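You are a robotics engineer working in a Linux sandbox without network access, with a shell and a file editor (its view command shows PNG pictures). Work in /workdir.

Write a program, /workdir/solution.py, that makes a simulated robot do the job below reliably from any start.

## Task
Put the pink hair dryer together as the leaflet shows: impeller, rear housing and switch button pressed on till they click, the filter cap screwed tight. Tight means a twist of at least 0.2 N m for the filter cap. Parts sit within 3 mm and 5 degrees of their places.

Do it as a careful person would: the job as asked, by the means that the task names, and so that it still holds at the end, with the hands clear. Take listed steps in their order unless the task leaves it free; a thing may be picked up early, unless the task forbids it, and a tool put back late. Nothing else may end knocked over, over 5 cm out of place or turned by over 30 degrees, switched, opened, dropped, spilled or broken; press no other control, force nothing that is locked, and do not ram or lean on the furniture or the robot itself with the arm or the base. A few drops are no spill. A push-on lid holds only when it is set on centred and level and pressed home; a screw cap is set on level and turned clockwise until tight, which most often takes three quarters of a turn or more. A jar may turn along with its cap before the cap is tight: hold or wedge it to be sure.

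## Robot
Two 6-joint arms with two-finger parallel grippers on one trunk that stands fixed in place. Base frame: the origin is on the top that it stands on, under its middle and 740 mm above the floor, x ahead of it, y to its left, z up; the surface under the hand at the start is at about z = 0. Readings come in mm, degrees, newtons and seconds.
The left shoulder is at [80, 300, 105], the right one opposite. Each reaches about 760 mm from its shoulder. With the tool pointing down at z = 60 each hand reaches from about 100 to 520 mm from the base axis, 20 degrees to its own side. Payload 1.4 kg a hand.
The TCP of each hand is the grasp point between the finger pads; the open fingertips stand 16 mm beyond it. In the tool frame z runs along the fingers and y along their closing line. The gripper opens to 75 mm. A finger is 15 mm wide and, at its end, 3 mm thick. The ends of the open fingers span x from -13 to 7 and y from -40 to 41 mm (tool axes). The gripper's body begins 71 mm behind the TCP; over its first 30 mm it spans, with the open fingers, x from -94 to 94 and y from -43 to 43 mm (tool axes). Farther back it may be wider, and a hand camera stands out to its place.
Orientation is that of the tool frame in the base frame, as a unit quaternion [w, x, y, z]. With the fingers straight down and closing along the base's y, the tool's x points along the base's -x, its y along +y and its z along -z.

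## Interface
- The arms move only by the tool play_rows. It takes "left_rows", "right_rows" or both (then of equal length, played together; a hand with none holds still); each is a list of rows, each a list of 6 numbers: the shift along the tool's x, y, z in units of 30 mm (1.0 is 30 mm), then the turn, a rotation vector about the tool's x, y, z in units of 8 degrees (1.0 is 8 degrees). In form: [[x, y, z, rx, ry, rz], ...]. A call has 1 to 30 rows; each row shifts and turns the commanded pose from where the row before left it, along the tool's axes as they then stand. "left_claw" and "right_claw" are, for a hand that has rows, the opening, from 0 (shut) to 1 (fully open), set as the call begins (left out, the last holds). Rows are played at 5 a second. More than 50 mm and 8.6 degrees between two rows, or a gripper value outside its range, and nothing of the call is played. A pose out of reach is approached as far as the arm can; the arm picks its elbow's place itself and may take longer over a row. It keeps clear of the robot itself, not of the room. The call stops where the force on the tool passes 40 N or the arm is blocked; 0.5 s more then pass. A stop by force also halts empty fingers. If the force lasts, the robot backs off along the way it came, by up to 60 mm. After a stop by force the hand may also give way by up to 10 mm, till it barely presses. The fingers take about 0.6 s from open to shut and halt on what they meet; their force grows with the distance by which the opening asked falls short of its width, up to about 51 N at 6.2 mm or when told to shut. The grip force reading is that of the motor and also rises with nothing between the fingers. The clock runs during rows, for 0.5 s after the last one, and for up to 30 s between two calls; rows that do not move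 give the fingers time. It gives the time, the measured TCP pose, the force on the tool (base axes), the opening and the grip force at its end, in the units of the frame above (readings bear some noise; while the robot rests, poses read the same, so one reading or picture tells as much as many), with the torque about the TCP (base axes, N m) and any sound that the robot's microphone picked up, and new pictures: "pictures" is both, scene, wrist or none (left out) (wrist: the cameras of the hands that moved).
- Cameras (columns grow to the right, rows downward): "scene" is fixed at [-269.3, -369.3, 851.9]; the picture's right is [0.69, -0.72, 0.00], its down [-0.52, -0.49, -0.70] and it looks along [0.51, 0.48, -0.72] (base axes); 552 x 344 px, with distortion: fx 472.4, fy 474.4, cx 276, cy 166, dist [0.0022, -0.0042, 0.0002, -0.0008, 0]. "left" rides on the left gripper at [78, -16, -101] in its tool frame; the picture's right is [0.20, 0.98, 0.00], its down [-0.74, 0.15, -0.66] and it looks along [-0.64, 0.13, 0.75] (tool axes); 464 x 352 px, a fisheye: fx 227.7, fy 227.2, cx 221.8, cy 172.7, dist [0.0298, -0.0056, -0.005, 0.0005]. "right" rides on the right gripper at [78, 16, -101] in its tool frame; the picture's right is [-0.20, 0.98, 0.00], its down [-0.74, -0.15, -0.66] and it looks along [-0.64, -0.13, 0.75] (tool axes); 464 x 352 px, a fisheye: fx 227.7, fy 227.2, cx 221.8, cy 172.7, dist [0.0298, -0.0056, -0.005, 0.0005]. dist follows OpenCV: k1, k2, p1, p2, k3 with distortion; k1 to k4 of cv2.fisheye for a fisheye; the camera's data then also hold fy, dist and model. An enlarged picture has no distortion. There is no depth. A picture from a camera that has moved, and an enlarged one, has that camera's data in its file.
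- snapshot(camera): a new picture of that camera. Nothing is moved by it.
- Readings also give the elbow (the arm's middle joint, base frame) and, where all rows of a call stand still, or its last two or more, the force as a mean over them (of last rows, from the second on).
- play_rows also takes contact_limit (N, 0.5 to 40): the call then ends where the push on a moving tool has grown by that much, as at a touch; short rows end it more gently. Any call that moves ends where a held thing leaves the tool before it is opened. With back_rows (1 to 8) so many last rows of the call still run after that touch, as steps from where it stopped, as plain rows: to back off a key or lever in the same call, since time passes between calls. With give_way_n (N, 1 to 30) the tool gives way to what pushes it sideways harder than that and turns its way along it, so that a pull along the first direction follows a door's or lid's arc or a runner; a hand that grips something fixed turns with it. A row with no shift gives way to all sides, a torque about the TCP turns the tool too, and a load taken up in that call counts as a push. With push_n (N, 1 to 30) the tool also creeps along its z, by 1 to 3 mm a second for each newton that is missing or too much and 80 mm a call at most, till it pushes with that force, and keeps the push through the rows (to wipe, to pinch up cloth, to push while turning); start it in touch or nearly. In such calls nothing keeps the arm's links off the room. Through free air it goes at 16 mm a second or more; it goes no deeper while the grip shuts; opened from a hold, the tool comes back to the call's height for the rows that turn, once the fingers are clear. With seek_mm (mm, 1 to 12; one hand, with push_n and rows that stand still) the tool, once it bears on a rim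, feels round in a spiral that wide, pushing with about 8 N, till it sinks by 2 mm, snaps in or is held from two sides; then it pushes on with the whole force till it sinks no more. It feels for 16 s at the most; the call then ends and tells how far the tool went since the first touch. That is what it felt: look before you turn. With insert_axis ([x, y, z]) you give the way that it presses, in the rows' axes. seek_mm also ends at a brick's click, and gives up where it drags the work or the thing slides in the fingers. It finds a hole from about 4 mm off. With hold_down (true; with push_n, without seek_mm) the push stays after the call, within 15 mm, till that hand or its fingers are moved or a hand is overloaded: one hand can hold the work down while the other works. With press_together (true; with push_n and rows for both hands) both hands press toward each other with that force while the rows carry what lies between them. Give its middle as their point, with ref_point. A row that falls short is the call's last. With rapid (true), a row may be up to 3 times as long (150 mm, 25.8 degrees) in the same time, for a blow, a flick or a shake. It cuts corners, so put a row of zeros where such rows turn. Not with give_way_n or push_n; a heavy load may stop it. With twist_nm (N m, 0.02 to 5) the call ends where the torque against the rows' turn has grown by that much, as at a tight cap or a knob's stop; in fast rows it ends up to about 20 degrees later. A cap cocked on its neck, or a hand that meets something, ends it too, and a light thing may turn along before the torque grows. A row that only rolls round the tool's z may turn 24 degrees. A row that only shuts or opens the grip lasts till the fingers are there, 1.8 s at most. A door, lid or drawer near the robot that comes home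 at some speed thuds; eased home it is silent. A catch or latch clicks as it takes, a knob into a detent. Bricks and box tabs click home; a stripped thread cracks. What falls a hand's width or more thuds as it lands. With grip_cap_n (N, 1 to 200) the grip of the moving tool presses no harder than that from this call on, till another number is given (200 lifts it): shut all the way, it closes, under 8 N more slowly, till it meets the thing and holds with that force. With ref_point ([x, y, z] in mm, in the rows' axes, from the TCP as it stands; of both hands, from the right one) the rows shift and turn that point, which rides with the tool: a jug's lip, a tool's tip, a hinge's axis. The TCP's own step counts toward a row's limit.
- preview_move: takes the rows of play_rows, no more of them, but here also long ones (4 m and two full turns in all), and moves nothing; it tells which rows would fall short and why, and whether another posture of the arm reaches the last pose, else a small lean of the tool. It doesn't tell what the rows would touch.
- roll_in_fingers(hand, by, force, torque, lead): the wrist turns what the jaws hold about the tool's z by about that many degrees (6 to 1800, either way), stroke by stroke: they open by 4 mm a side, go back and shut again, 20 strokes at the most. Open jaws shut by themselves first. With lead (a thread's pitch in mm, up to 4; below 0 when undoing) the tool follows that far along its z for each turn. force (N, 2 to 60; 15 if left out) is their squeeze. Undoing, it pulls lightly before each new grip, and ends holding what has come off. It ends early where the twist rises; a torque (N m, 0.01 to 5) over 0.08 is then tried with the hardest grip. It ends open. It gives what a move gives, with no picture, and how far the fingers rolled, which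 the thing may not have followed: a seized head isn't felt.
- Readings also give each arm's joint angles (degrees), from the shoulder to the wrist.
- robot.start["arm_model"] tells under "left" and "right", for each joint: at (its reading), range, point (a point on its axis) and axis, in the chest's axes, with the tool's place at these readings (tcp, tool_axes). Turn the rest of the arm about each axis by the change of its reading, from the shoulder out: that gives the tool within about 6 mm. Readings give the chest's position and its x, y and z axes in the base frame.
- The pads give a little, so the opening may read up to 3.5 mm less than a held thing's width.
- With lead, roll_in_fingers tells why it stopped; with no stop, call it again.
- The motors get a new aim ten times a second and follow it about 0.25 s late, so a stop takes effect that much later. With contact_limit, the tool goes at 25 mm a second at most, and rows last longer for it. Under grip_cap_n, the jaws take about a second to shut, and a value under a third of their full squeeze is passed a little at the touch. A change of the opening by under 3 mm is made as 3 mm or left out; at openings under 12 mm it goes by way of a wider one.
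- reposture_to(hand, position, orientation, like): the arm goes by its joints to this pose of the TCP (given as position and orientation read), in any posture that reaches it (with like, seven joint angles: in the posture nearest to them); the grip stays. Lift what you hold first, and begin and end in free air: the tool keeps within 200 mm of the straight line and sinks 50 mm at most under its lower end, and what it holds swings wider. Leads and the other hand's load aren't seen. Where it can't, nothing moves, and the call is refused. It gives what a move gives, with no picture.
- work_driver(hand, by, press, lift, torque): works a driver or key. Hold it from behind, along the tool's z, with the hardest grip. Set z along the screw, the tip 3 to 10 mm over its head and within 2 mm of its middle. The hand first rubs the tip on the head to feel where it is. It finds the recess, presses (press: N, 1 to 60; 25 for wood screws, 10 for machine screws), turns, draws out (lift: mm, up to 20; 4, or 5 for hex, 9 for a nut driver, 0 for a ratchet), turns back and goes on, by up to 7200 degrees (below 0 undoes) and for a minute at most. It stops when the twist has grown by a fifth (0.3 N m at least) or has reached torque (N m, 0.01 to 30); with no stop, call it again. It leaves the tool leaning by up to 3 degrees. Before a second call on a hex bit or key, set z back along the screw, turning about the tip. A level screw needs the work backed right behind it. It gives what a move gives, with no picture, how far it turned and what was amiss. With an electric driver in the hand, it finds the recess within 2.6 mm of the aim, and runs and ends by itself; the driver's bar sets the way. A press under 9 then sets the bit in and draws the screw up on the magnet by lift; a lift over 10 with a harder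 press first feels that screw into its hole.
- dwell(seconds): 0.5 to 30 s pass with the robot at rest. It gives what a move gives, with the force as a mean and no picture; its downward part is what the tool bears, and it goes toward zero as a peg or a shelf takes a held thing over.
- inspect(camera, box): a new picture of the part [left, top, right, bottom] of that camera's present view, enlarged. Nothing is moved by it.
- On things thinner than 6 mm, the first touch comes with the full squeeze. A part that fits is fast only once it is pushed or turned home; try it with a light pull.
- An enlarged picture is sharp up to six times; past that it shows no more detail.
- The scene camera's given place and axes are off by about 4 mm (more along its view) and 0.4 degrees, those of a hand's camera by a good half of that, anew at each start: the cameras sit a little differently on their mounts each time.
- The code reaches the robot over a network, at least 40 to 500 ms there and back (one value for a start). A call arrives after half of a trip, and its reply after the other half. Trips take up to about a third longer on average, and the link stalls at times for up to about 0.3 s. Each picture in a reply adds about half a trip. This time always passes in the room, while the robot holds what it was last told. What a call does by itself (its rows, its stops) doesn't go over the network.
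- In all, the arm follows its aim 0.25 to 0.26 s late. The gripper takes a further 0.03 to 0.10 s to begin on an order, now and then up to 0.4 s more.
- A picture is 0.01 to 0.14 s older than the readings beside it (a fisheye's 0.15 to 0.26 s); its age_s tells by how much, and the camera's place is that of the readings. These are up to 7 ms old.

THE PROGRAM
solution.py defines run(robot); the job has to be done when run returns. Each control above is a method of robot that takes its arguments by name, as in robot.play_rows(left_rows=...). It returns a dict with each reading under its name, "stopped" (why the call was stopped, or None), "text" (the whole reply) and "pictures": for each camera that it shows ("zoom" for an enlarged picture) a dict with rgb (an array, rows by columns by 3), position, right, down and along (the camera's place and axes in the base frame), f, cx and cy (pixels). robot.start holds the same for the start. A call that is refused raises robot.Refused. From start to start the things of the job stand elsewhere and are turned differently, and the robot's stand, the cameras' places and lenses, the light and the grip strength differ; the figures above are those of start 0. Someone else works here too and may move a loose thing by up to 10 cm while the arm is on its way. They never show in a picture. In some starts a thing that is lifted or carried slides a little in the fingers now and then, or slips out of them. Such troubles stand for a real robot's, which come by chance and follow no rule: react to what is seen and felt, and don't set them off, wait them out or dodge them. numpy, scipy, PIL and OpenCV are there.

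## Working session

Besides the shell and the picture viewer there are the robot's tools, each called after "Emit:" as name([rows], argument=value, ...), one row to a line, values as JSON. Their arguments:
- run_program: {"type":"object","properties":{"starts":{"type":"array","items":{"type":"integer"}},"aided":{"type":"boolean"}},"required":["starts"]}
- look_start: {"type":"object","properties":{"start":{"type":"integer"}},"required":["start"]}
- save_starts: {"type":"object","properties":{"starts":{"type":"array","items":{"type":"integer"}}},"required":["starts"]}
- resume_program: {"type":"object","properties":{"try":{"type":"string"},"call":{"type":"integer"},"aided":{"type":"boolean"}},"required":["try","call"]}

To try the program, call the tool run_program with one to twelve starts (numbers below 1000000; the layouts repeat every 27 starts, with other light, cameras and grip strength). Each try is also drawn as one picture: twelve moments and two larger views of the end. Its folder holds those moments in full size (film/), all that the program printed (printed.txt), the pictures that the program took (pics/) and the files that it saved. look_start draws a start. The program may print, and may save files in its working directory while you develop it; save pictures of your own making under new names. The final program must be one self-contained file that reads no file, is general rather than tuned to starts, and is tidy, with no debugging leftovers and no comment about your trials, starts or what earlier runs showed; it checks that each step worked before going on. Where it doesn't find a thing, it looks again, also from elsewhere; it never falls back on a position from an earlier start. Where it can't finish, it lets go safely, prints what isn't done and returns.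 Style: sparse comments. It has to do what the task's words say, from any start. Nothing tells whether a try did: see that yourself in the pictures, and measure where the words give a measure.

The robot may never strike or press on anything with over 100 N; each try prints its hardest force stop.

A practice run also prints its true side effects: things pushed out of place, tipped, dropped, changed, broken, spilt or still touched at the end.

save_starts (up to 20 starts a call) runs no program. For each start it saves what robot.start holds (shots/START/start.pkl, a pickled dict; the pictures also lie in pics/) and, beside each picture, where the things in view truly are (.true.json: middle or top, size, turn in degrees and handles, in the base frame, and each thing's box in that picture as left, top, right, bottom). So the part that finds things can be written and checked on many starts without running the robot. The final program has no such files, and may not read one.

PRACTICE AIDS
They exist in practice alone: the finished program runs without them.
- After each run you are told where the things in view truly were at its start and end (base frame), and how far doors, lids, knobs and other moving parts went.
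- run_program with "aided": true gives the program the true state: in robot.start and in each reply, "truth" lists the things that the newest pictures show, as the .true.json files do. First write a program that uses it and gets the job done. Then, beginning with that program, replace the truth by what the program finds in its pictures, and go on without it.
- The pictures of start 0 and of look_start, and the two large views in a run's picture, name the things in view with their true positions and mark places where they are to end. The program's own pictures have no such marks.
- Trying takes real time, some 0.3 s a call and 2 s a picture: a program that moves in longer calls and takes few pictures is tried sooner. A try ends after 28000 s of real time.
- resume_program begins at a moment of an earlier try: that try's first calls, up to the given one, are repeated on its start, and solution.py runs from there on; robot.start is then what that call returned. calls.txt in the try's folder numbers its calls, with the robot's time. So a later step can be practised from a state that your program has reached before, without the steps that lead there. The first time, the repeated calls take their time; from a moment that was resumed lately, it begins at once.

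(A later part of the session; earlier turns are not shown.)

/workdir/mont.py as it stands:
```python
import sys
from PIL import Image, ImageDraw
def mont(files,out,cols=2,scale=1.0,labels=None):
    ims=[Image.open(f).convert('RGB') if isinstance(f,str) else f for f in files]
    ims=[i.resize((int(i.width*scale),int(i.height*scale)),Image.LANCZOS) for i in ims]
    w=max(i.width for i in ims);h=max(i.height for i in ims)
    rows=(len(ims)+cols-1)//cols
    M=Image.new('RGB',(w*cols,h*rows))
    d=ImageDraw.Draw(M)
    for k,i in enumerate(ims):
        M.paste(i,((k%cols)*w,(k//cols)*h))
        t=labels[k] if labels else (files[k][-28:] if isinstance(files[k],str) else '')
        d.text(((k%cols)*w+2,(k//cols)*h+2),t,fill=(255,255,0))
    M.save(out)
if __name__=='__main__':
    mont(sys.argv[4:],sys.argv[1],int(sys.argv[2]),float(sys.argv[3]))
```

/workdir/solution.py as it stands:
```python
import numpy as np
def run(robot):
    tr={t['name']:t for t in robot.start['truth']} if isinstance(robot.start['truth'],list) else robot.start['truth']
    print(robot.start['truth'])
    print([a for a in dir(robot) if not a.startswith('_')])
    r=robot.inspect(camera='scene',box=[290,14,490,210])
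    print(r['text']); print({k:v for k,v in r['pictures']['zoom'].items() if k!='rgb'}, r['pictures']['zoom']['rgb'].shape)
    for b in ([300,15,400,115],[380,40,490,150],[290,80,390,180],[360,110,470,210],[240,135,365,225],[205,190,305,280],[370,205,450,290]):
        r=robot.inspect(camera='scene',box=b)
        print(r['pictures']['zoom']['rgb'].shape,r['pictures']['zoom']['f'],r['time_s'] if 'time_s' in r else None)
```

View /workdir/view/a.png

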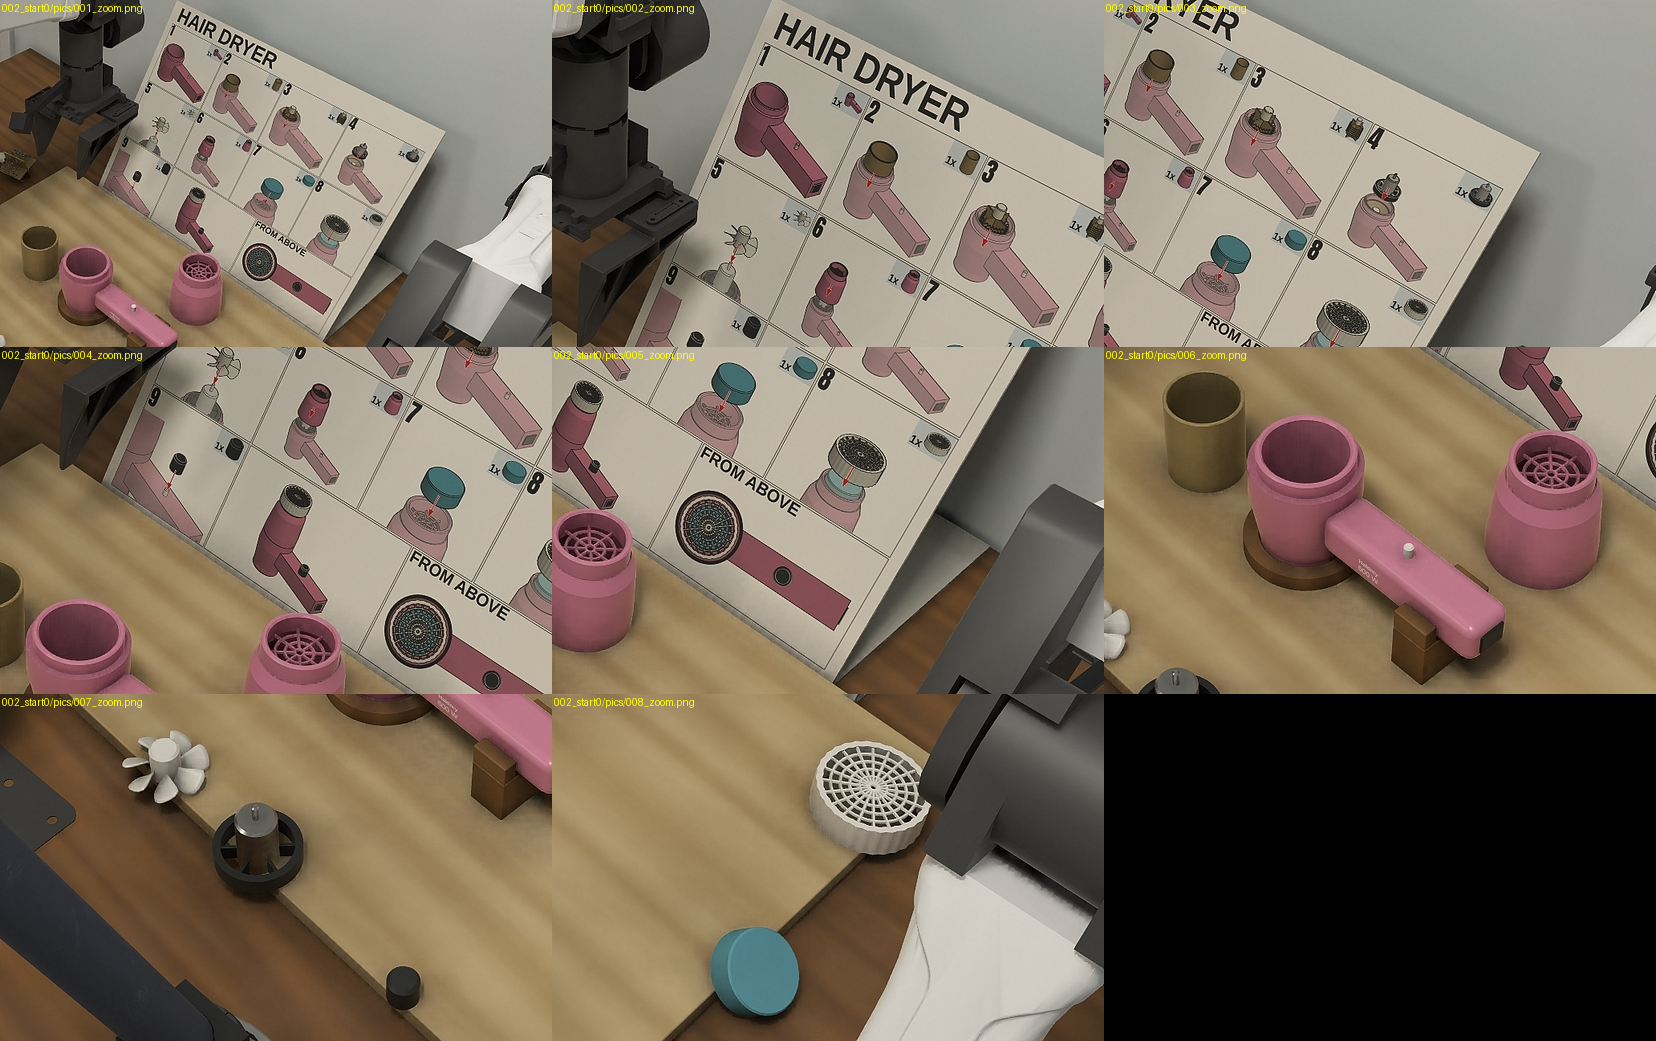

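```bash
cd /workdir; cat > kin0.py <<'E'
import pickle, numpy as np
from scipy.spatial.transform import Rotation as Rot
def rot(v): return Rot.from_rotvec(v).as_matrix()
def fk(m,q):
    R=np.eye(3);t=np.zeros(3);P=[];A=[]
    for i in range(7):
        a=np.array(m['axis'][i]);p=np.array(m['point'][i])
        P.append(R@p+t);A.append(R@a)
        if not a.any(): continue
        r=rot(a/np.linalg.norm(a)*np.radians(q[i]-m['at'][i]))
        t=t+R@(p-r@p);R=R@r
    return R@np.array(m['tcp'])+t+[0,0,105],R@np.array(m['tool_axes']).T,np.array(P)+[0,0,105],np.array(A)
if __name__=='__main__':
  np.set_printoptions(precision=2,suppress=True)
  for s in (0,1,2,3):
    d=pickle.load(open(f'shots/{s}/start.pkl','rb'))
    print(d['chest position'],d['left_position'],d['right_position'])
    for h in ('left','right'):
        m=d['arm_model'][h]
        p,R,P,A=fk(m,[0,0,0,90,0,90,0])
        print(s,h,p,R.ravel(),m['range'])
        if s==0: print(P,A)
E
python3 kin0.py
```

```text
[0.0, -0.0, 105.0] [397.6, 292.9, 113.4] [397.0, -293.9, 121.4]
0 left [565.3  300.04 385.06] [ 0. -0.  1.  0.  1.  0. -1.  0. -0.] [[-148.0, 173.0], [-88.0, 118.0], [0.0, 0.0], [2.0, 175.0], [-88.0, 88.0], [2.0, 178.0], [-118.0, 118.0]]
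[[ 60.   300.    64.1 ]
 [ 80.   300.01 105.  ]
 [ 80.   300.01 105.  ]
 [ 80.01 299.97 369.04]
 [324.94 300.01 429.07]
 [398.97 300.02 468.57]
 [434.25 300.03 429.1 ]] [[ 0.  0. -1.]
 [-0.  1.  0.]
 [ 0.  0.  0.]
 [-0.  1.  0.]
 [-0.  1.  0.]
 [-0. -0.  1.]
 [-1. -0.  0.]]
0 right [ 565.21 -300.06  385.12] [ 0.  0.  1.  0.  1. -0. -1.  0.  0.] [[-148.0, 173.0], [-88.0, 118.0], [0.0, 0.0], [2.0, 175.0], [-88.0, 88.0], [2.0, 178.0], [-118.0, 118.0]]
[[  60.   -300.     64.1 ]
 [  80.   -300.01  105.  ]
 [  80.   -300.01  105.  ]
 [  80.   -299.99  369.06]
 [ 324.93 -299.98  429.02]
 [ 398.84 -299.97  468.52]
 [ 434.16 -300.06  429.02]] [[ 0.  0.  1.]
 [-0.  1.  0.]
 [ 0.  0.  0.]
 [-0.  1. -0.]
 [-0.  1.  0.]
 [ 0. -0. -1.]
 [ 1. -0.  0.]]
[-0.1, 0.1, 104.9] [303.8, 246.3, 298.9] [397.8, -293.8, 122.4]
1 left [565.35 300.02 385.03] [-0. -0.  1.  0.  1.  0. -1.  0. -0.] [[-148.0, 173.0], [-88.0, 118.0], [0.0, 0.0], [2.0, 175.0], [-88.0, 88.0], [2.0, 178.0], [-118.0, 118.0]]
1 right [ 565.3  -299.93  385.09] [ 0. -0.  1.  0.  1.  0. -1.  0.  0.] [[-148.0, 173.0], [-88.0, 118.0], [0.0, 0.0], [2.0, 175.0], [-88.0, 88.0], [2.0, 178.0], [-118.0, 118.0]]
[0.0, 0.0, 105.0] [397.2, 292.9, 116.3] [305.7, -294.5, 123.6]
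2 left [565.26 299.99 385.09] [ 0.  0.  1. -0.  1. -0. -1. -0.  0.] [[-148.0, 173.0], [-88.0, 118.0], [0.0, 0.0], [2.0, 175.0], [-88.0, 88.0], [2.0, 178.0], [-118.0, 118.0]]
2 right [ 565.35 -299.92  385.1 ] [ 0. -0.  1.  0.  1.  0. -1.  0.  0.] [[-148.0, 173.0], [-88.0, 118.0], [0.0, 0.0], [2.0, 175.0], [-88.0, 88.0], [2.0, 178.0], [-118.0, 118.0]]
[0.0, -0.2, 105.2] [387.7, 219.7, 122.2] [397.0, -293.5, 122.3]
3 left [565.32 300.06 385.06] [-0. -0.  1.  0.  1.  0. -1.  0.  0.] [[-148.0, 173.0], [-88.0, 118.0], [0.0, 0.0], [2.0, 175.0], [-88.0, 88.0], [2.0, 178.0], [-118.0, 118.0]]
3 right [ 565.32 -300.01  384.95] [ 0. -0.  1.  0.  1.  0. -1.  0. -0.] [[-148.0, 173.0], [-88.0, 118.0], [0.0, 0.0], [2.0, 175.0], [-88.0, 88.0], [2.0, 178.0], [-118.0, 118.0]]
```

```bash
cd /workdir; mkdir -p src exp
cat > src/a_base.py <<'E'
import math
import numpy as np
import cv2
from scipy.spatial.transform import Rotation

UP = np.array([0.0, 0.0, 1.0])


def vec(*a):
    return np.array(a, float)


def norm(v):
    return math.sqrt(float(np.dot(v, v)))


def unit(v):
    return np.asarray(v, float) / (norm(v) + 1e-12)


def cross(a, b):
    return np.array([a[1] * b[2] - a[2] * b[1], a[2] * b[0] - a[0] * b[2], a[0] * b[1] - a[1] * b[0]])


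def rot(v):
    return cv2.Rodrigues(np.asarray(v, float))[0]


def rotvec(R):
    return Rotation.from_matrix(R).as_rotvec()


def angle(a, b):
    return math.degrees(math.atan2(norm(cross(a, b)), float(np.dot(a, b))))


def swing(a, b):
    """The shortest turn that takes direction a to direction b."""
    c = cross(a, b)
    return rot(unit(c) * math.atan2(norm(c), float(np.dot(a, b))))


def pose(R=None, p=None):
    T = np.eye(4)
    if R is not None:
        T[:3, :3] = R
    if p is not None:
        T[:3, 3] = p
    return T


def inv(T):
    return pose(T[:3, :3].T, -T[:3, :3].T @ T[:3, 3])


def apply(T, p):
    return np.asarray(p) @ T[:3, :3].T + T[:3, 3]


def shifted(T, d):
    return pose(T[:3, :3], T[:3, 3] + d)


def gap(A, B):
    """Distance (mm) and angle (degrees) between two poses."""
    c = (np.trace(A[:3, :3].T @ B[:3, :3]) - 1) / 2
    return norm(A[:3, 3] - B[:3, 3]), math.degrees(math.acos(min(1.0, max(-1.0, c))))


def blend(A, B, s):
    R = A[:3, :3] @ rot(s * rotvec(A[:3, :3].T @ B[:3, :3]))
    return pose(R, A[:3, 3] + s * (B[:3, 3] - A[:3, 3]))


def tool_axes(azimuth, lean):
    """Fingers down, closing across the azimuth, their tips swung toward it by lean (degrees)."""
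    return rot(UP * math.radians(azimuth)) @ rot(vec(0, math.radians(180 - lean), 0))


# ---------------------------------------------------------------- arm kinematics

LIMITS = np.array([[-148, 173], [-88, 118], [2, 175], [-88, 88], [2, 178], [-118, 118]], float)
UPPER, FORE, FORE_BEND = 264.0, math.hypot(245.0, 60.0), math.degrees(math.atan2(60.0, 245.0))
WRIST, HAND, CRANK = 74.0, 166.3, 44.0


def rot_y(deg):
    c, s = math.cos(math.radians(deg)), math.sin(math.radians(deg))
    return np.array([[c, 0, s], [0, 1, 0], [-s, 0, c]])


def rot_z(deg):
    c, s = math.cos(math.radians(deg)), math.sin(math.radians(deg))
    return np.array([[c, -s, 0], [s, c, 0], [0, 0, 1]])


def forward(sign, q):
    """Tool pose, joint points and joint axes of the left (+1) or right (-1) arm."""
    base = vec(60, 300 * sign, 105)
    R1 = rot_z(-sign * q[0])
    shoulder = base + 20 * R1[:, 0]
    R2 = R1 @ rot_y(q[1])
    elbow = shoulder + UPPER * R2[:, 2]
    R3 = R2 @ rot_y(q[2] - 90)
    wrist = elbow + R3 @ vec(245, 0, 60)
    R4 = R3 @ rot_y(q[3])
    knuckle = wrist + WRIST * R4[:, 0]
    R5 = R4 @ rot_z(sign * (q[4] - 90))
    R6 = R5 @ rot_y(90) @ rot_z(-sign * q[5])
    T = pose(R6, knuckle + R6 @ vec(CRANK, 0, HAND))
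    n = R1[:, 1]
    return T, np.array([base, shoulder, elbow, wrist, knuckle, knuckle]), np.array(
        [-sign * UP, n, n, n, sign * R4[:, 2], -sign * R6[:, 2]])


def inverse(sign, T):
    """Joint angles for a tool pose (elbow up), or None where the links are too short."""
    R = T[:3, :3]
    d = T[:3, 3] - R @ vec(CRANK, 0, HAND) - vec(60, 300 * sign, 105)
    az = math.degrees(math.atan2(d[1], d[0]))
    R1 = rot_z(az)
    z = R1.T @ R[:, 2]
    pitch = math.degrees(math.atan2(-z[2], z[0]))
    pitch += 360 * (pitch < -90)
    yaw = math.degrees(math.asin(min(1.0, max(-1.0, z[1]))))
    r = math.hypot(d[0], d[1]) - 20 - WRIST * math.cos(math.radians(pitch))
    h = d[2] + WRIST * math.sin(math.radians(pitch))
    c = (r * r + h * h - UPPER ** 2 - FORE ** 2) / (2 * UPPER * FORE)
    if abs(c) > 1:
        return None
    bend = math.acos(c)
    q2 = math.degrees(math.atan2(r, h) - math.atan2(FORE * math.sin(bend), UPPER + FORE * c))
    q3 = math.degrees(bend) + FORE_BEND
    M = (R1 @ rot_y(pitch) @ rot_z(yaw) @ rot_y(90)).T @ R
    return vec(-sign * az, q2, q3, pitch - q2 - q3 + 90, 90 + sign * yaw,
               -sign * math.degrees(math.atan2(M[1, 0], M[0, 0])))


def slack(q):
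    """How far (degrees) the joints are from their ends and from a stretched elbow."""
    if q is None:
        return -99.0
    return float(min((q - LIMITS[:, 0]).min(), (LIMITS[:, 1] - q).min(), q[2] - FORE_BEND - 12))
E
cat > t1.py <<'E'
import sys,pickle
exec(open('src/a_base.py').read())
from kin0 import fk
np.set_printoptions(precision=2,suppress=True)
d=pickle.load(open('shots/0/start.pkl','rb'))
rng=np.random.default_rng(0)
for h,s in (('left',1),('right',-1)):
  for k in range(4):
    q=np.array([0,25,80,60,90,0])+rng.uniform(-30,30,6)
    p,R,P,A=fk(d['arm_model'][h],[q[0],q[1],0,*q[2:]])
    T,PP,AA=forward(s,q)
    print(gap(T,pose(R,p)),inverse(s,T)-q,np.abs(AA-A[[0,1,3,4,5,6]]).max())
for lean in (0,10,15,20,25,30,40,50,60):
    out=[]
    for r in (150,200,250,300,350,400,450,500,550,600,650,700):
        zs=[z for z in range(0,500,5) if slack(inverse(1,pose(tool_axes(0,lean),vec(60+r,300,z))))>2]
        out.append(f'{min(zs)}-{max(zs)}' if zs else '-')
    print(lean,*[f'{o:>8}' for o in out])
import json
for s in range(14):
    t={t['name']:t for t in json.load(open(f'shots/{s}/pics/000_scene.true.json'))['things']}
    b=t['dryer body'];y=np.radians(b['yaw']);c=np.array(b['centre'][:2])-57.5*np.array([np.cos(y),np.sin(y)])
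    rr=lambda c:(round(norm(c-vec(60,300))),round(norm(c-vec(60,-300))))
    print(s,'barrel',c,rr(c),{k.split()[-1][:4]:rr(np.array(v['centre'][:2])) for k,v in t.items() if k not in('dryer body','dryer board','dryer leaflet')})
E
python3 t1.py
```

```text
(0.029868868203375275, 0.2154235329156856) [-0. -0. -0.  0.  0.  0.] 7.713836428299703e-05
(0.07761278791985271, 0.21545464788152316) [ 0.  0. -0.  0.  0.  0.] 7.986477459087649e-05
(0.05452052988153809, 0.21541165115088223) [-0. -0.  0.  0.  0. -0.] 8.315849247358953e-05
(0.03829098131255302, 0.21541411803596283) [-0. -0.  0. -0.  0.  0.] 6.089618581561762e-05
(0.10425928798453515, 0.2754093750679681) [-0.  0. -0.  0.  0. -0.] 8.151118962035353e-05
(0.08917901288191263, 0.2753781088362675) [-0.  0. -0. -0.  0. -0.] 9.326172251411524e-05
(0.11310799275514678, 0.2753850409719237) [ 0. -0.  0. -0.  0.  0.] 8.786813218836231e-05
(0.07156431101486505, 0.27536344787354405) [ 0. -0.  0.  0.  0.  0.] 8.611602798555551e-05
0    0-160    0-170    0-170    0-160    0-135    0-100     0-40        -        -        -        -        -
10    0-185    0-200    0-205    0-205    0-190    0-165    0-120     0-35        -        -        -        -
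15    0-200    0-220    0-230    0-225    0-215    0-195    0-155     0-85        -        -        -        -
20    0-215    0-240    0-250    0-250    0-240    0-220    0-190    0-125     0-15        -        -        -
25    0-235    0-260    0-270    0-275    0-265    0-250    0-220    0-160     0-75        -        -        -
30    0-255    0-280    0-295    0-300    0-290    0-275    0-250    0-195    0-120        -        -        -
40    0-295    0-325    0-340    0-345    0-345    0-330    0-300    0-255    0-200    0-115        -        -
50   25-350   10-375    0-390    0-395    0-390    0-375    0-345    0-310    0-265    0-200    0-110        -
60  110-405   45-430   30-440    0-445    0-435    0-420    0-395    0-365    0-325    0-270    0-200     0-80
0 barrel [285.01 136.36] (278, 491) {'line': (242, 577), 'core': (378, 803), 'moto': (218, 404), 'filt': (525, 232), 'impe': (146, 487), 'hous': (420, 461), 'cap': (575, 353), 'butt': (330, 285)}
1 barrel [ 312.95 -149.04] (515, 295) {'line': (380, 403), 'core': (539, 166), 'moto': (311, 356), 'filt': (745, 522), 'impe': (430, 180), 'hous': (644, 456), 'cap': (837, 539), 'butt': (436, 339)}
2 barrel [420.48 169.73] (383, 592) {'line': (431, 818), 'core': (279, 567), 'moto': (447, 729), 'filt': (479, 642), 'impe': (266, 472), 'hous': (489, 340), 'cap': (365, 300), 'butt': (315, 664)}
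3 barrel [356.51  80.  ] (369, 482) {'line': (240, 486), 'core': (237, 413), 'moto': (339, 299), 'filt': (439, 638), 'impe': (436, 305), 'hous': (302, 575), 'cap': (638, 737), 'butt': (513, 361)}
4 barrel [348.69 -93.6 ] (488, 355) {'line': (261, 341), 'core': (504, 251), 'moto': (406, 338), 'filt': (777, 598), 'impe': (402, 245), 'hous': (546, 489), 'cap': (684, 549), 'butt': (555, 269)}
5 barrel [365.21 203.05] (320, 588) {'line': (574, 808), 'core': (365, 675), 'moto': (459, 728), 'filt': (391, 560), 'impe': (485, 829), 'hous': (344, 272), 'cap': (402, 267), 'butt': (224, 400)}
6 barrel [390.4  170.72] (355, 575) {'line': (211, 539), 'core': (424, 785), 'moto': (422, 644), 'filt': (479, 261), 'impe': (629, 801), 'hous': (438, 390), 'cap': (331, 284), 'butt': (294, 664)}
7 barrel [ 319.31 -149.81] (519, 300) {'line': (509, 135), 'core': (273, 330), 'moto': (401, 206), 'filt': (443, 381), 'impe': (643, 277), 'hous': (599, 450), 'cap': (713, 490), 'butt': (466, 259)}
8 barrel [ 331.6  -126.28] (505, 322) {'line': (317, 453), 'core': (583, 276), 'moto': (685, 259), 'filt': (444, 406), 'impe': (486, 162), 'hous': (552, 445), 'cap': (763, 538), 'butt': (449, 268)}
9 barrel [382.6  -83.28] (501, 389) {'line': (537, 294), 'core': (324, 303), 'moto': (366, 331), 'filt': (792, 617), 'impe': (623, 348), 'hous': (537, 491), 'cap': (711, 595), 'butt': (451, 336)}
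10 barrel [358.54  80.99] (370, 484) {'line': (290, 352), 'core': (159, 463), 'moto': (309, 428), 'filt': (628, 798), 'impe': (260, 523), 'hous': (437, 656), 'cap': (560, 631), 'butt': (499, 459)}
11 barrel [368.21 187.05] (328, 576) {'line': (640, 825), 'core': (367, 797), 'moto': (259, 614), 'filt': (423, 243), 'impe': (425, 784), 'hous': (436, 574), 'cap': (308, 338), 'butt': (377, 660)}
12 barrel [ 343.31 -103.81] (493, 345) {'line': (377, 471), 'core': (338, 287), 'moto': (282, 357), 'filt': (710, 545), 'impe': (351, 369), 'hous': (585, 491), 'cap': (687, 439), 'butt': (402, 297)}
13 barrel [413.4  144.31] (386, 568) {'line': (548, 799), 'core': (437, 762), 'moto': (293, 636), 'filt': (457, 352), 'impe': (372, 760), 'hous': (493, 507), 'cap': (475, 267), 'butt': (433, 707)}
```

```bash
cd /workdir; cat > exp/e1.py <<'E'
import pickle
np.set_printoptions(precision=2,suppress=True,linewidth=200)
class A:
    def __init__(s,robot,side):
        s.robot=robot;s.side=side;s.sign=1 if side=='left' else -1
        s.read(robot.start); s.cmd=s.T.copy()
    def read(s,r):
        q=r[s.side+'_orientation']
        s.T=pose(Rotation.from_quat([*q[1:],q[0]]).as_matrix(),r[s.side+'_position'])
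        s.q=np.delete(r[s.side+'_joint angles'],2); s.F=np.array(r[s.side+'_force']); s.r=r
    def rows(s,Ts):
        out=[];c=s.cmd
        for T in Ts:
            d=inv(c)@T; out.append([*(d[:3,3]/30),*(np.degrees(rotvec(d[:3,:3]))/8)]); c=T
        return [[float(x) for x in r] for r in out]
    def go(s,T,step=30,deg=7,hold=0,**kw):
        d,a=gap(s.cmd,T); n=max(1,math.ceil(max(d/step,a/deg)))
        Ts=[blend(s.cmd,T,(i+1)/n) for i in range(n)]+[T]*hold
        for i in range(0,len(Ts),30):
            r=s.robot.play_rows(**{s.side+'_rows':s.rows(Ts[i:i+30])},**kw); s.cmd=Ts[i:i+30][-1]; s.read(r)
        return r
    def show(s,t=''):
        qc=inverse(s.sign,s.cmd)
        print(t,'t',s.r['time_s'],'cmd',s.cmd[:3,3],'err',s.T[:3,3]-s.cmd[:3,3],np.degrees(rotvec(s.T[:3,:3]@s.cmd[:3,:3].T)),'dq',s.q-qc,'F',s.F,s.r['stopped'])
def run(robot):
    L=A(robot,'left')
    r=L.go(L.cmd,hold=2); print(r['text']); L.show('zero')
    for i in range(3): L.go(L.cmd); L.show('zero')
    L.go(pose(tool_axes(-10,20),vec(380,280,200))); L.show('up')
    r=L.go(pose(tool_axes(-36,25),vec(285,136,180)),pictures='wrist'); L.show('over body'); print(r['text'])
    for i in range(2): L.go(L.cmd); L.show('zero')
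    for d in ([1,0,0],)*8+([-1,0,0],)*10+([0,1,0],)*6+([0,-1,0],)*8+([0,0,-1],)*8+([0,0,1],)*10:
        L.go(shifted(L.cmd,d)); L.show(str(d))
    r=robot.inspect(camera='left',box=[120,0,330,160]); print(r['text']); print({k:v for k,v in r['pictures']['zoom'].items() if k!='rgb'}, r['pictures']['zoom']['rgb'].shape)
    r=robot.snapshot(camera='left');print(r['text'],r.keys()); print({k:v for k,v in r['pictures']['left'].items() if k!='rgb'})
    r=robot.inspect(camera='left',box=[0,0,464,352]); print(r['text']); print({k:v for k,v in r['pictures']['zoom'].items() if k!='rgb'}, r['pictures']['zoom']['rgb'].shape)
    r=robot.inspect(camera='left',box=[200,150,240,180]); print(r['text']); print({k:v for k,v in r['pictures']['zoom'].items() if k!='rgb'}, r['pictures']['zoom']['rgb'].shape)
    r=robot.snapshot(camera='scene')
    r=robot.dwell(seconds=2); L.read(r); L.show('dwell'); print(r['text'])
    print(robot.preview_move(left_rows=[[0,0,-10,0,0,0]]))
E
cat src/a_base.py exp/e1.py > solution.py
```

```text
(no output)
```

Emit:
run_program(starts=[0], aided=true)

```text
start 0: the program ran to its end; ended at 52 s after 65 calls; force stops 0; side effects: none; picture: runs/003_start0/film.png
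truly, at the start (base frame, mm): mica liner middle [291.0, 229.0, 44.0], turned -167.0 degrees; heater core middle [419.0, 418.0, 22.0], turned 8.0 degrees; dryer motor middle [138.0, 96.0, 37.0], turned 136.0 degrees; lint filter middle [262.0, -185.0, 18.0], turned -46.0 degrees; dryer impeller middle [144.0, 180.0, 25.0], turned 166.0 degrees; rear housing middle [382.0, 30.0, 52.0], turned 85.0 degrees; filter cap middle [389.0, -171.0, 24.0], turned 158.0 degrees; switch button middle [128.0, -23.0, 22.0], turned 6.0 degrees; dryer body middle [281.0, 79.0, 55.0], turned -94.0 degrees; dryer board middle [297.0, 96.0, 30.0], turned -94.0 degrees; dryer leaflet middle [561.0, 79.0, 133.0], turned -94.0 degrees
truly, at the end (base frame, mm): mica liner middle [291.0, 229.0, 44.0], turned -167.0 degrees; heater core middle [419.0, 418.0, 22.0], turned 8.0 degrees; dryer motor middle [138.0, 96.0, 37.0], turned 136.0 degrees; lint filter middle [262.0, -185.0, 18.0], turned -46.0 degrees; dryer impeller middle [144.0, 180.0, 25.0], turned 166.0 degrees; rear housing middle [382.0, 30.0, 52.0], turned 85.0 degrees; filter cap middle [389.0, -171.0, 24.0], turned 158.0 degrees; switch button middle [128.0, -23.0, 22.0], turned 6.0 degrees; dryer body middle [281.0, 79.0, 55.0], turned -94.0 degrees; dryer board middle [297.0, 96.0, 30.0], turned -94.0 degrees; dryer leaflet middle [561.0, 79.0, 133.0], turned -94.0 degrees
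, -0.06]
left_width: 75.0
left_finger_force: 0.1
left_joint angles: [36.4, -11.0, 0.0, 103.5, 62.8, 89.5, 0.0]
left_elbow: [35.9, 318.0, 364.0]
right_position: [397.0, -293.6, 121.4]
right_orientation: [-0.011, 0.003, 1.0, 0.006]
right_force: [0.6, -0.1, -0.1]
right_mean force: [0.16, 0.14, 0.01]
right_wrist_torque: [0.03, 0.01, -0.02]
right_width: 75.0
right_finger_force: 0.0
right_joint angles: [0.6, 25.8, 0.0, 73.8, 81.7, 89.3, 0.9]
right_elbow: [195.0, -298.0, 342.8]
chest position: [0.0, -0.0, 105.0]
chest axes: [[1.0, 0.0, 0.0], [0.0, 1.0, 0.0], [0.0, 0.0, 1.0]]
{'stopped': None, 'text': 'left hand would fall short: row 1 (row 1: joint 4 at its end (1 is at the shoulder); short by 194.0 mm and 0.0 degrees; no clear posture reaches the last pose from here)', 'left hand would fall short': 'row 1 (row 1: joint 4 at its end (1 is at the shoulder); short by 194.0 mm and 0.0 degrees; no clear posture reaches the last pose from here)', 'truth': [{'name': 'mica liner', 'centre': [291.0, 229.0, 44.0], 'size': [51.0, 51.0, 60.0], 'yaw': -167.0, 'tilt': 0, 'foot_top_z': [14.0, 74.0]}, {'name': 'heater core', 'centre': [419.0, 418.0, 22.0], 'size': [44.0, 44.0, 57.0], 'yaw': 8.0, 'tilt': 90, 'foot_top_z': [-6.0, 49.0]}, {'name': 'dryer motor', 'centre': [138.0, 96.0, 37.0], 'size': [51.0, 51.0, 46.0], 'yaw': 136.0, 'tilt': 0, 'foot_top_z': [14.0, 60.0]}, {'name': 'lint filter', 'centre': [262.0, -185.0, 18.0], 'size': [42.0, 42.0, 16.0], 'yaw': -46.0, 'tilt': 36, 'foot_top_z': [-6.0, 42.0]}, {'name': 'dryer impeller', 'centre': [144.0, 180.0, 25.0], 'size': [50.0, 49.0, 22.0], 'yaw': 166.0, 'tilt': 0, 'foot_top_z': [14.0, 36.0]}, {'name': 'rear housing', 'centre': [382.0, 30.0, 52.0], 'size': [69.0, 69.0, 76.0], 'yaw': 85.0, 'tilt': 0, 'foot_top_z': [14.0, 90.0]}, {'name': 'filter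 cap', 'centre': [389.0, -171.0, 24.0], 'size': [60.0, 60.0, 20.0], 'yaw': 158.0, 'tilt': 0, 'foot_top_z': [14.0, 34.0]}, {'name': 'switch button', 'centre': [128.0, -23.0, 22.0], 'size': [18.0, 18.0, 16.0], 'yaw': 6.0, 'tilt': 0, 'foot_top_z': [14.0, 30.0]}, {'name': 'dryer body', 'centre': [281.0, 79.0, 55.0], 'size': [184.0, 69.0, 82.0], 'yaw': -94.0, 'tilt': 0, 'foot_top_z': [14.0, 96.0]}, {'name': 'dryer board', 'centre': [297.0, 96.0, 30.0], 'size': [550.0, 330.0, 60.0], 'yaw': -94.0, 'tilt': 0, 'foot_top_z': [0.0, 60.0]}, {'name': 'dryer leaflet', 'centre': [561.0, 79.0, 133.0], 'size': [420.0, 193.0, 265.0], 'yaw': -94.0, 'tilt': 0, 'foot_top_z': [0.0, 265.0]}], 'pictures': {}}
```

```bash
cd /workdir; grep -vE '^(right_|chest|left_(elbow|joint|width|finger|wrist|orient))' runs/003_start0/printed.txt | cut -c1-260 | sed 's/  */ /g' | head -105; ls runs/003_start0/pics
```

```text
time_s: 1.2
left_position: [397.7, 292.6, 113.4]
left_force: [-0.6, 0.3, -0.7]
left_mean force: [0.02, -0.07, -0.12]
left joints allow a turn about the tool's z of: [120.0, -120.0]
zero t 1.2 cmd [397.6 292.9 113.4] err [ 0.1 -0.3 0. ] [-0.11 -0.12 0. ] dq [-0.06 0.02 -0. -0.07 -0.09 -0.01] F [-0.6 0.3 -0.7] None
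zero t 2.0 cmd [397.6 292.9 113.4] err [ 0.1 -0.3 0. ] [-0.11 -0.12 0. ] dq [-0.06 0.02 -0. -0.07 -0.09 -0.01] F [-1.3 -0.9 -1.2] None
zero t 2.8 cmd [397.6 292.9 113.4] err [ 0.1 -0.3 0. ] [-0.11 -0.12 0. ] dq [-0.06 0.02 -0. -0.07 -0.09 -0.01] F [-0.3 0.5 0.1] None
zero t 3.6 cmd [397.6 292.9 113.4] err [ 0.1 -0.3 0. ] [-0.11 -0.12 0. ] dq [-0.06 0.02 -0. -0.07 -0.09 -0.01] F [-0.5 0.5 0. ] None
up t 5.2 cmd [380. 280. 200.] err [ 0.4 5. -0.8] [0.54 1.37 1.69] dq [-0.65 1.39 -1.53 1.52 0.8 0.85] F [ 2.4 -0.4 1.7] None
over body t 7.0 cmd [285. 136. 180.] err [-2.6 -0.9 1.5] [ 0.26 1.53 -1.21] dq [-0.1 1.03 -1.45 1.83 -1.14 -0.99] F [ 1.5 -1.6 2.5] None
time_s: 7.0
left_position: [282.4, 135.1, 181.5]
left_force: [1.5, -1.6, 2.5]
left joints allow a turn about the tool's z of: [120.0, -120.0]
zero t 7.8 cmd [285. 136. 180.] err [-1.2 -1.4 1.7] [ 0.26 1.06 -0.81] dq [ 0. 1.03 -1.45 1.43 -0.64 -0.49] F [ 1.8 -1.1 2.1] None
zero t 8.6 cmd [285. 136. 180.] err [-1.2 -1.4 1.7] [ 0.24 1.09 -0.67] dq [ 0. 1.03 -1.45 1.43 -0.64 -0.49] F [ 2.2 -0.8 2.5] None
[1, 0, 0] t 9.4 cmd [286. 136. 180.] err [-1.3 -1.9 1.5] [ 0.06 0.89 -0.72] dq [ 0.14 0.85 -1.31 1.26 -0.58 -0.37] F [ 1.7 -1.2 1.3] None
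[1, 0, 0] t 10.2 cmd [287. 136. 180.] err [-2. -1.7 1.5] [ 0.15 0.89 -0.55] dq [ 0.17 0.68 -1.18 1.29 -0.63 -0.24] F [ 1.6 -1.2 2.2] None
[1, 0, 0] t 11.0 cmd [288. 136. 180.] err [-2.4 -1.1 1.8] [-0.01 0.82 -0.46] dq [ 0.21 0.51 -1.04 1.23 -0.57 -0.12] F [ 1.2 -1.6 0.7] None
[1, 0, 0] t 11.8 cmd [289. 136. 180.] err [-2.9 -1.4 1.9] [-0.06 0.69 -0.49] dq [ 0.24 0.34 -0.9 1.16 -0.51 -0. ] F [ 0.8 -1.1 1.3] None
[1, 0, 0] t 12.6 cmd [290. 136. 180.] err [-4. -1.2 1.8] [-0.06 0.69 -0.49] dq [ 0.37 0.16 -0.76 1.19 -0.46 0.12] F [ 0.3 -1.6 2.1] None
[1, 0, 0] t 13.4 cmd [291. 136. 180.] err [-3. -0.7 2.2] [-0.13 0.62 -0.23] dq [ 0.2 -0.01 -0.62 0.92 -0.4 0.24] F [ 0.3 -0.3 1.6] None
[1, 0, 0] t 14.2 cmd [292. 136. 180.] err [-3.8 -0.6 2.2] [-0.13 0.62 -0.23] dq [ 0.33 -0.18 -0.47 0.95 -0.35 0.35] F [ 0.7 -0.5 1.7] None
[1, 0, 0] t 15.0 cmd [293. 136. 180.] err [-4.2 0.4 2.1] [-0.09 0.64 0.14] dq [ 0.16 -0.36 -0.33 0.98 -0.29 0.37] F [ 0. -0.7 0.7] None
[-1, 0, 0] t 15.8 cmd [292. 136. 180.] err [-3.3 0.3 2.1] [-0.09 0.64 0.14] dq [ 0.03 -0.18 -0.47 0.95 -0.35 0.35] F [ 0.4 -1. 1.4] None
[-1, 0, 0] t 16.6 cmd [291. 136. 180.] err [-2.3 0.3 2.2] [-0.09 0.64 0.14] dq [-0.1 -0.01 -0.62 0.92 -0.4 0.24] F [ 0.6 -0.5 0.8] None
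[-1, 0, 0] t 17.4 cmd [290. 136. 180.] err [-1.7 -0.1 2.2] [-0.18 0.64 -0.02] dq [-0.03 0.16 -0.76 0.89 -0.46 0.12] F [ 0.3 -0.3 1.9] None
[-1, 0, 0] t 18.1 cmd [289. 136. 180.] err [-0.7 -0.4 2.1] [-0.19 0.53 -0.12] dq [-0.16 0.34 -0.9 0.86 -0.51 -0. ] F [ 1. -1.3 2.4] None
[-1, 0, 0] t 18.9 cmd [288. 136. 180.] err [-0.2 0. 1.3] [-0.05 0.6 -0.1 ] dq [-0.29 0.51 -0.84 0.83 -0.57 -0.12] F [ 2.8 -1.1 1.2] None
[-1, 0, 0] t 19.7 cmd [287. 136. 180.] err [ 0. -0.1 0.7] [-0. 0.73 -0.08] dq [-0.33 0.68 -0.88 0.79 -0.63 -0.24] F [ 2. -1.2 1.9] None
[-1, 0, 0] t 20.5 cmd [286. 136. 180.] err [ 0.6 0.2 -0.8] [ 0.09 0.93 -0.2 ] dq [-0.46 0.85 -0.71 0.76 -0.68 -0.37] F [ 1.4 -0.8 1.9] None
[-1, 0, 0] t 21.3 cmd [285. 136. 180.] err [ 1.3 -0.3 -0.8] [ 0.1 0.9 -0.34] dq [-0.4 1.03 -0.85 0.73 -0.64 -0.49] F [ 2. -0.8 0.6] None
[-1, 0, 0] t 22.1 cmd [284. 136. 180.] err [ 1.7 -0.6 -0.3] [ 0.13 0.89 -0.45] dq [-0.44 1.1 -0.99 0.69 -0.7 -0.61] F [2.9 0.2 2.6] None
[-1, 0, 0] t 22.9 cmd [283. 136. 180.] err [ 1.3 -1.4 -0.1] [ 0. 0.79 -0.6 ] dq [-0.27 1.07 -1.02 0.65 -0.76 -0.64] F [ 1.8 -1.6 2. ] None
[0, 1, 0] t 23.7 cmd [283. 137. 180.] err [ 1.4 -2.2 0. ] [ 0. 0.79 -0.6 ] dq [-0.18 1.19 -1.12 0.63 -0.68 -0.47] F [ 1.9 -1.4 1.3] None
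[0, 1, 0] t 24.5 cmd [283. 138. 180.] err [ 1. -2.8 0.8] [-0.06 0.69 -0.49] dq [ 0. 1.02 -1.12 0.6 -0.6 -0.3 ] F [ 2. -1.3 2. ] None
[0, 1, 0] t 25.3 cmd [283. 139. 180.] err [ 1. -2.4 0.3] [-0.07 0.72 -0.35] dq [-0.01 1.14 -1.02 0.57 -0.52 -0.13] F [ 1.8 -1. 2.5] None
[0, 1, 0] t 26.1 cmd [283. 140. 180.] err [ 0.3 -2.9 -0.5] [ 0.07 0.8 -0.33] dq [ 0.18 1.07 -0.92 0.55 -0.44 0.05] F [ 1.5 -1.1 2.1] None
[0, 1, 0] t 26.9 cmd [283. 141. 180.] err [ 0.1 -3.6 -1. ] [ 0.1 0.9 -0.34] dq [ 0.27 1.19 -0.91 0.52 -0.36 0.12] F [ 1. -2.2 2. ] None
[0, 1, 0] t 27.7 cmd [283. 142. 180.] err [-0.3 -3.9 0.1] [-0.07 0.72 -0.35] dq [ 0.47 1.01 -0.91 0.49 -0.28 0.3 ] F [ 1.3 -2.1 1.7] None
[0, -1, 0] t 28.5 cmd [283. 141. 180.] err [-0.3 -2.9 0.1] [-0.07 0.72 -0.35] dq [ 0.27 0.89 -0.81 0.52 -0.36 0.22] F [ 2. -1.2 1.4] None
[0, -1, 0] t 29.3 cmd [283. 140. 180.] err [-0.3 -2. 0.1] [-0.07 0.72 -0.35] dq [ 0.08 0.77 -0.72 0.55 -0.44 0.05] F [ 1.5 -0.1 1. ] None
[0, -1, 0] t 30.1 cmd [283. 139. 180.] err [-0.6 -1.4 0.1] [-0.05 0.72 -0.45] dq [-0.01 0.64 -0.62 0.57 -0.52 -0.13] F [ 0.3 -0.1 2.1] None
[0, -1, 0] t 30.9 cmd [283. 138. 180.] err [-0.8 -1.1 0.1] [-0.06 0.69 -0.49] dq [-0.1 0.52 -0.52 0.6 -0.6 -0.3 ] F [ 1.5 -0.9 1.9] None
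[0, -1, 0] t 31.7 cmd [283. 137. 180.] err [-0.8 -0.1 0.1] [-0.06 0.69 -0.49] dq [-0.28 0.39 -0.42 0.63 -0.68 -0.47] F [ 1.9 -0.6 0.4] None
[0, -1, 0] t 32.5 cmd [283. 136. 180.] err [-0.9 0.6 0.1] [-0.06 0.69 -0.49] dq [-0.37 0.27 -0.42 0.65 -0.76 -0.64] F [ 0.8 0.1 -0.2] None
[0, -1, 0] t 33.3 cmd [283. 135. 180.] err [-1. 1.4 0.1] [-0.06 0.69 -0.49] dq [-0.46 0.14 -0.32 0.68 -0.84 -0.81] F [0.8 1.2 0.3] None
[0, -1, 0] t 34.1 cmd [283. 134. 180.] err [-1.9 1.3 -0.1] [ 0. 0.79 -0.6 ] dq [-0.35 0.01 -0.22 0.7 -0.81 -0.68] F [1.2 0.2 0.5] None
[0, 0, -1] t 34.9 cmd [283. 134. 179.] err [-1.8 1.3 0.9] [ 0. 0.79 -0.6 ] dq [-0.35 0.06 -0.49 0.93 -0.81 -0.68] F [1. 1.1 0.4] None
[0, 0, -1] t 35.6 cmd [283. 134. 178.] err [-1.7 1.3 1.9] [ 0. 0.79 -0.6 ] dq [-0.35 0.2 -0.66 1.15 -0.81 -0.68] F [ 0.9 -0.4 0.3] None
[0, 0, -1] t 36.5 cmd [283. 134. 177.] err [-0.9 0.7 3.3] [-0.17 0.61 -0.61] dq [-0.35 0.25 -0.92 1.07 -0.81 -0.68] F [0.5 1.2 1.2] None
[0, 0, -1] t 37.2 cmd [283. 134. 176.] err [-0.2 0.4 4.3] [-0.24 0.4 -0.59] dq [-0.35 0.19 -1.19 1.2 -0.81 -0.68] F [0.5 0.1 1.5] None
[0, 0, -1] t 38.0 cmd [283. 134. 175.] err [-0.3 0.2 4.2] [-0.24 0.4 -0.59] dq [-0.35 0.23 -1.25 1.12 -0.81 -0.68] F [ 1.8 -1.4 1.1] None
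[0, 0, -1] t 38.8 cmd [283. 134. 174.] err [-0.8 1.1 2.8] [-0.06 0.69 -0.49] dq [-0.45 0.27 -1.01 1.14 -0.81 -0.68] F [ 1.3 -0.7 1.2] None
[0, 0, -1] t 39.6 cmd [283. 134. 173.] err [-1.1 1.1 2.1] [-0.05 0.72 -0.45] dq [-0.45 0.31 -0.88 1.16 -0.81 -0.68] F [ 1.8 -1.6 1.6] None
[0, 0, -1] t 40.4 cmd [283. 134. 172.] err [-1. 0.7 1.7] [ 0. 0.79 -0.6 ] dq [-0.35 0.35 -0.84 1.09 -0.81 -0.68] F [ 1. -0.6 2.4] None
[0, 0, 1] t 41.2 cmd [283. 134. 173.] err [-0.8 0.6 0.5] [ 0. 0.79 -0.6 ] dq [-0.35 0.31 -0.58 0.76 -0.71 -0.68] F [ 0.8 -0.8 0.8] None
[0, 0, 1] t 42.0 cmd [283. 134. 174.] err [-0.7 0.7 -0.5] [ 0. 0.79 -0.6 ] dq [-0.35 0.27 -0.31 0.54 -0.81 -0.68] F [ 1.2 -0.2 1.2] None
[0, 0, 1] t 42.8 cmd [283. 134. 175.] err [-0.7 0.7 -1.5] [ 0. 0.79 -0.6 ] dq [-0.35 0.23 -0.05 0.32 -0.81 -0.68] F [0.3 0.6 1.4] None
[0, 0, 1] t 43.6 cmd [283. 134. 176.] err [-0.7 0.7 -2.5] [ 0. 0.79 -0.6 ] dq [-0.35 0.19 0.21 0.1 -0.81 -0.68] F [0.5 0.3 0.3] None
[0, 0, 1] t 44.4 cmd [283. 134. 177.] err [-0.7 0.7 -3.5] [ 0. 0.79 -0.6 ] dq [-0.35 0.15 0.48 -0.13 -0.81 -0.68] F [-1. 1.2 -0.4] None
[0, 0, 1] t 45.2 cmd [283. 134. 178.] err [-0.7 0.7 -4.4] [ 0. 0.79 -0.6 ] dq [-0.35 0.1 0.74 -0.35 -0.81 -0.68] F [ 0. 0.4 -0.6] None
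[0, 0, 1] t 46.0 cmd [283. 134. 179.] err [-0.7 0.7 -5.4] [ 0. 0.79 -0.6 ] dq [-0.35 0.06 1.01 -0.57 -0.81 -0.68] F [-0.1 1.1 -1.2] None
[0, 0, 1] t 46.8 cmd [283. 134. 180.] err [-0.7 0.7 -6.4] [ 0. 0.79 -0.6 ] dq [-0.45 0.01 1.28 -0.8 -0.81 -0.68] F [-0.3 0.7 -1.3] None
[0, 0, 1] t 47.6 cmd [283. 134. 181.] err [-0.3 0.6 -6.7] [-0.03 0.68 -0.59] dq [-0.35 -0.03 1.45 -0.92 -0.81 -0.68] F [-0.7 1.9 -2.4] None
[0, 0, 1] t 48.4 cmd [283. 134. 182.] err [-0.2 0.2 -5.6] [-0.21 0.51 -0.6 ] dq [-0.35 -0.08 1.22 -0.94 -0.81 -0.68] F [-0.1 1.5 -2.1] None
1.64 times; it has an f, cx and cy of its own
{'position': array([181.7, 190. , 235.9]), 'right': array([ 0.44, 0.9 , -0.09]), 'down': array([ 0.41, -0.11, 0.9 ]), 'along': array([ 0.8 , -0.43, -0.42]), 'f': 374.3, 'cx': 223.2, 'cy': 434.6, 'age_s': 0.193} (464, 464, 3)
taken dict_keys(['stopped', 'text', 'taken', 'truth', 'pictures'])
{'position': array([181.6, 190.1, 236. ]), 'right': array([ 0.44, 0.9 , -0.09]), 'down': array([ 0.41, -0.11, 0.9 ]), 'along': array([ 0.8 , -0.43, -0.42]), 'f': 227.7, 'cx': 221.8, 'cy': 172.7, 'fy': 227.2, 'dist': array([ 0.03, -0.01, -0.01, 0. ]), 'mode
0.48 times; it has an f, cx and cy of its own
{'position': array([181.6, 190.1, 236. ]), 'right': array([ 0.44, 0.9 , -0.09]), 'down': array([ 0.41, -0.11, 0.9 ]), 'along': array([ 0.8 , -0.43, -0.42]), 'f': 108.2, 'cx': 231.8, 'cy': 231.8, 'age_s': 0.198} (464, 464, 3)
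7.60 times; it has an f, cx and cy of its own
{'position': array([181.6, 190.1, 236. ]), 'right': array([ 0.44, 0.9 , -0.09]), 'down': array([ 0.41, -0.11, 0.9 ]), 'along': array([ 0.8 , -0.43, -0.42]), 'f': 1730.9, 'cx': 245.3, 'cy': 290.8, 'age_s': 0.171} (464, 464, 3)
dwell t 51.7 cmd [283. 134. 182.] err [-0.4 0.4 -5.6] [-0.17 0.61 -0.61] dq [-0.35 -0.08 1.22 -0.84 -0.81 -0.68] F [ 0. 0.8 -1.9] None
time_s: 51.7
left_position: [282.6, 134.4, 176.4]
left_force: [0.0, 0.8, -1.9]
left_mean force: [-0.76, 1.31, -1.95]
{'stopped': None, 'text': 'left hand would fall short: row 1 (row 1: joint 4 at its end (1 is at the shoulder); short by 194.0 mm and 0.0 degrees; no clear posture reaches the last pose from here)', 'left hand would fall short': 'row 1 (row 1: joint 4 at its e
000_left.json
000_left.png
000_right.json
000_right.png
000_scene.json
000_scene.png
007_left.json
007_left.png
067_zoom.json
067_zoom.png
068_left.json
068_left.png
069_zoom.json
069_zoom.png
071_zoom.json
071_zoom.png
072_scene.json
072_scene.png
```

```bash
cd /workdir; python3 mont.py view/a.png 3 1 runs/003_start0/pics/0{67,68,69,71,72}*.png
```

```text
(no output)
```

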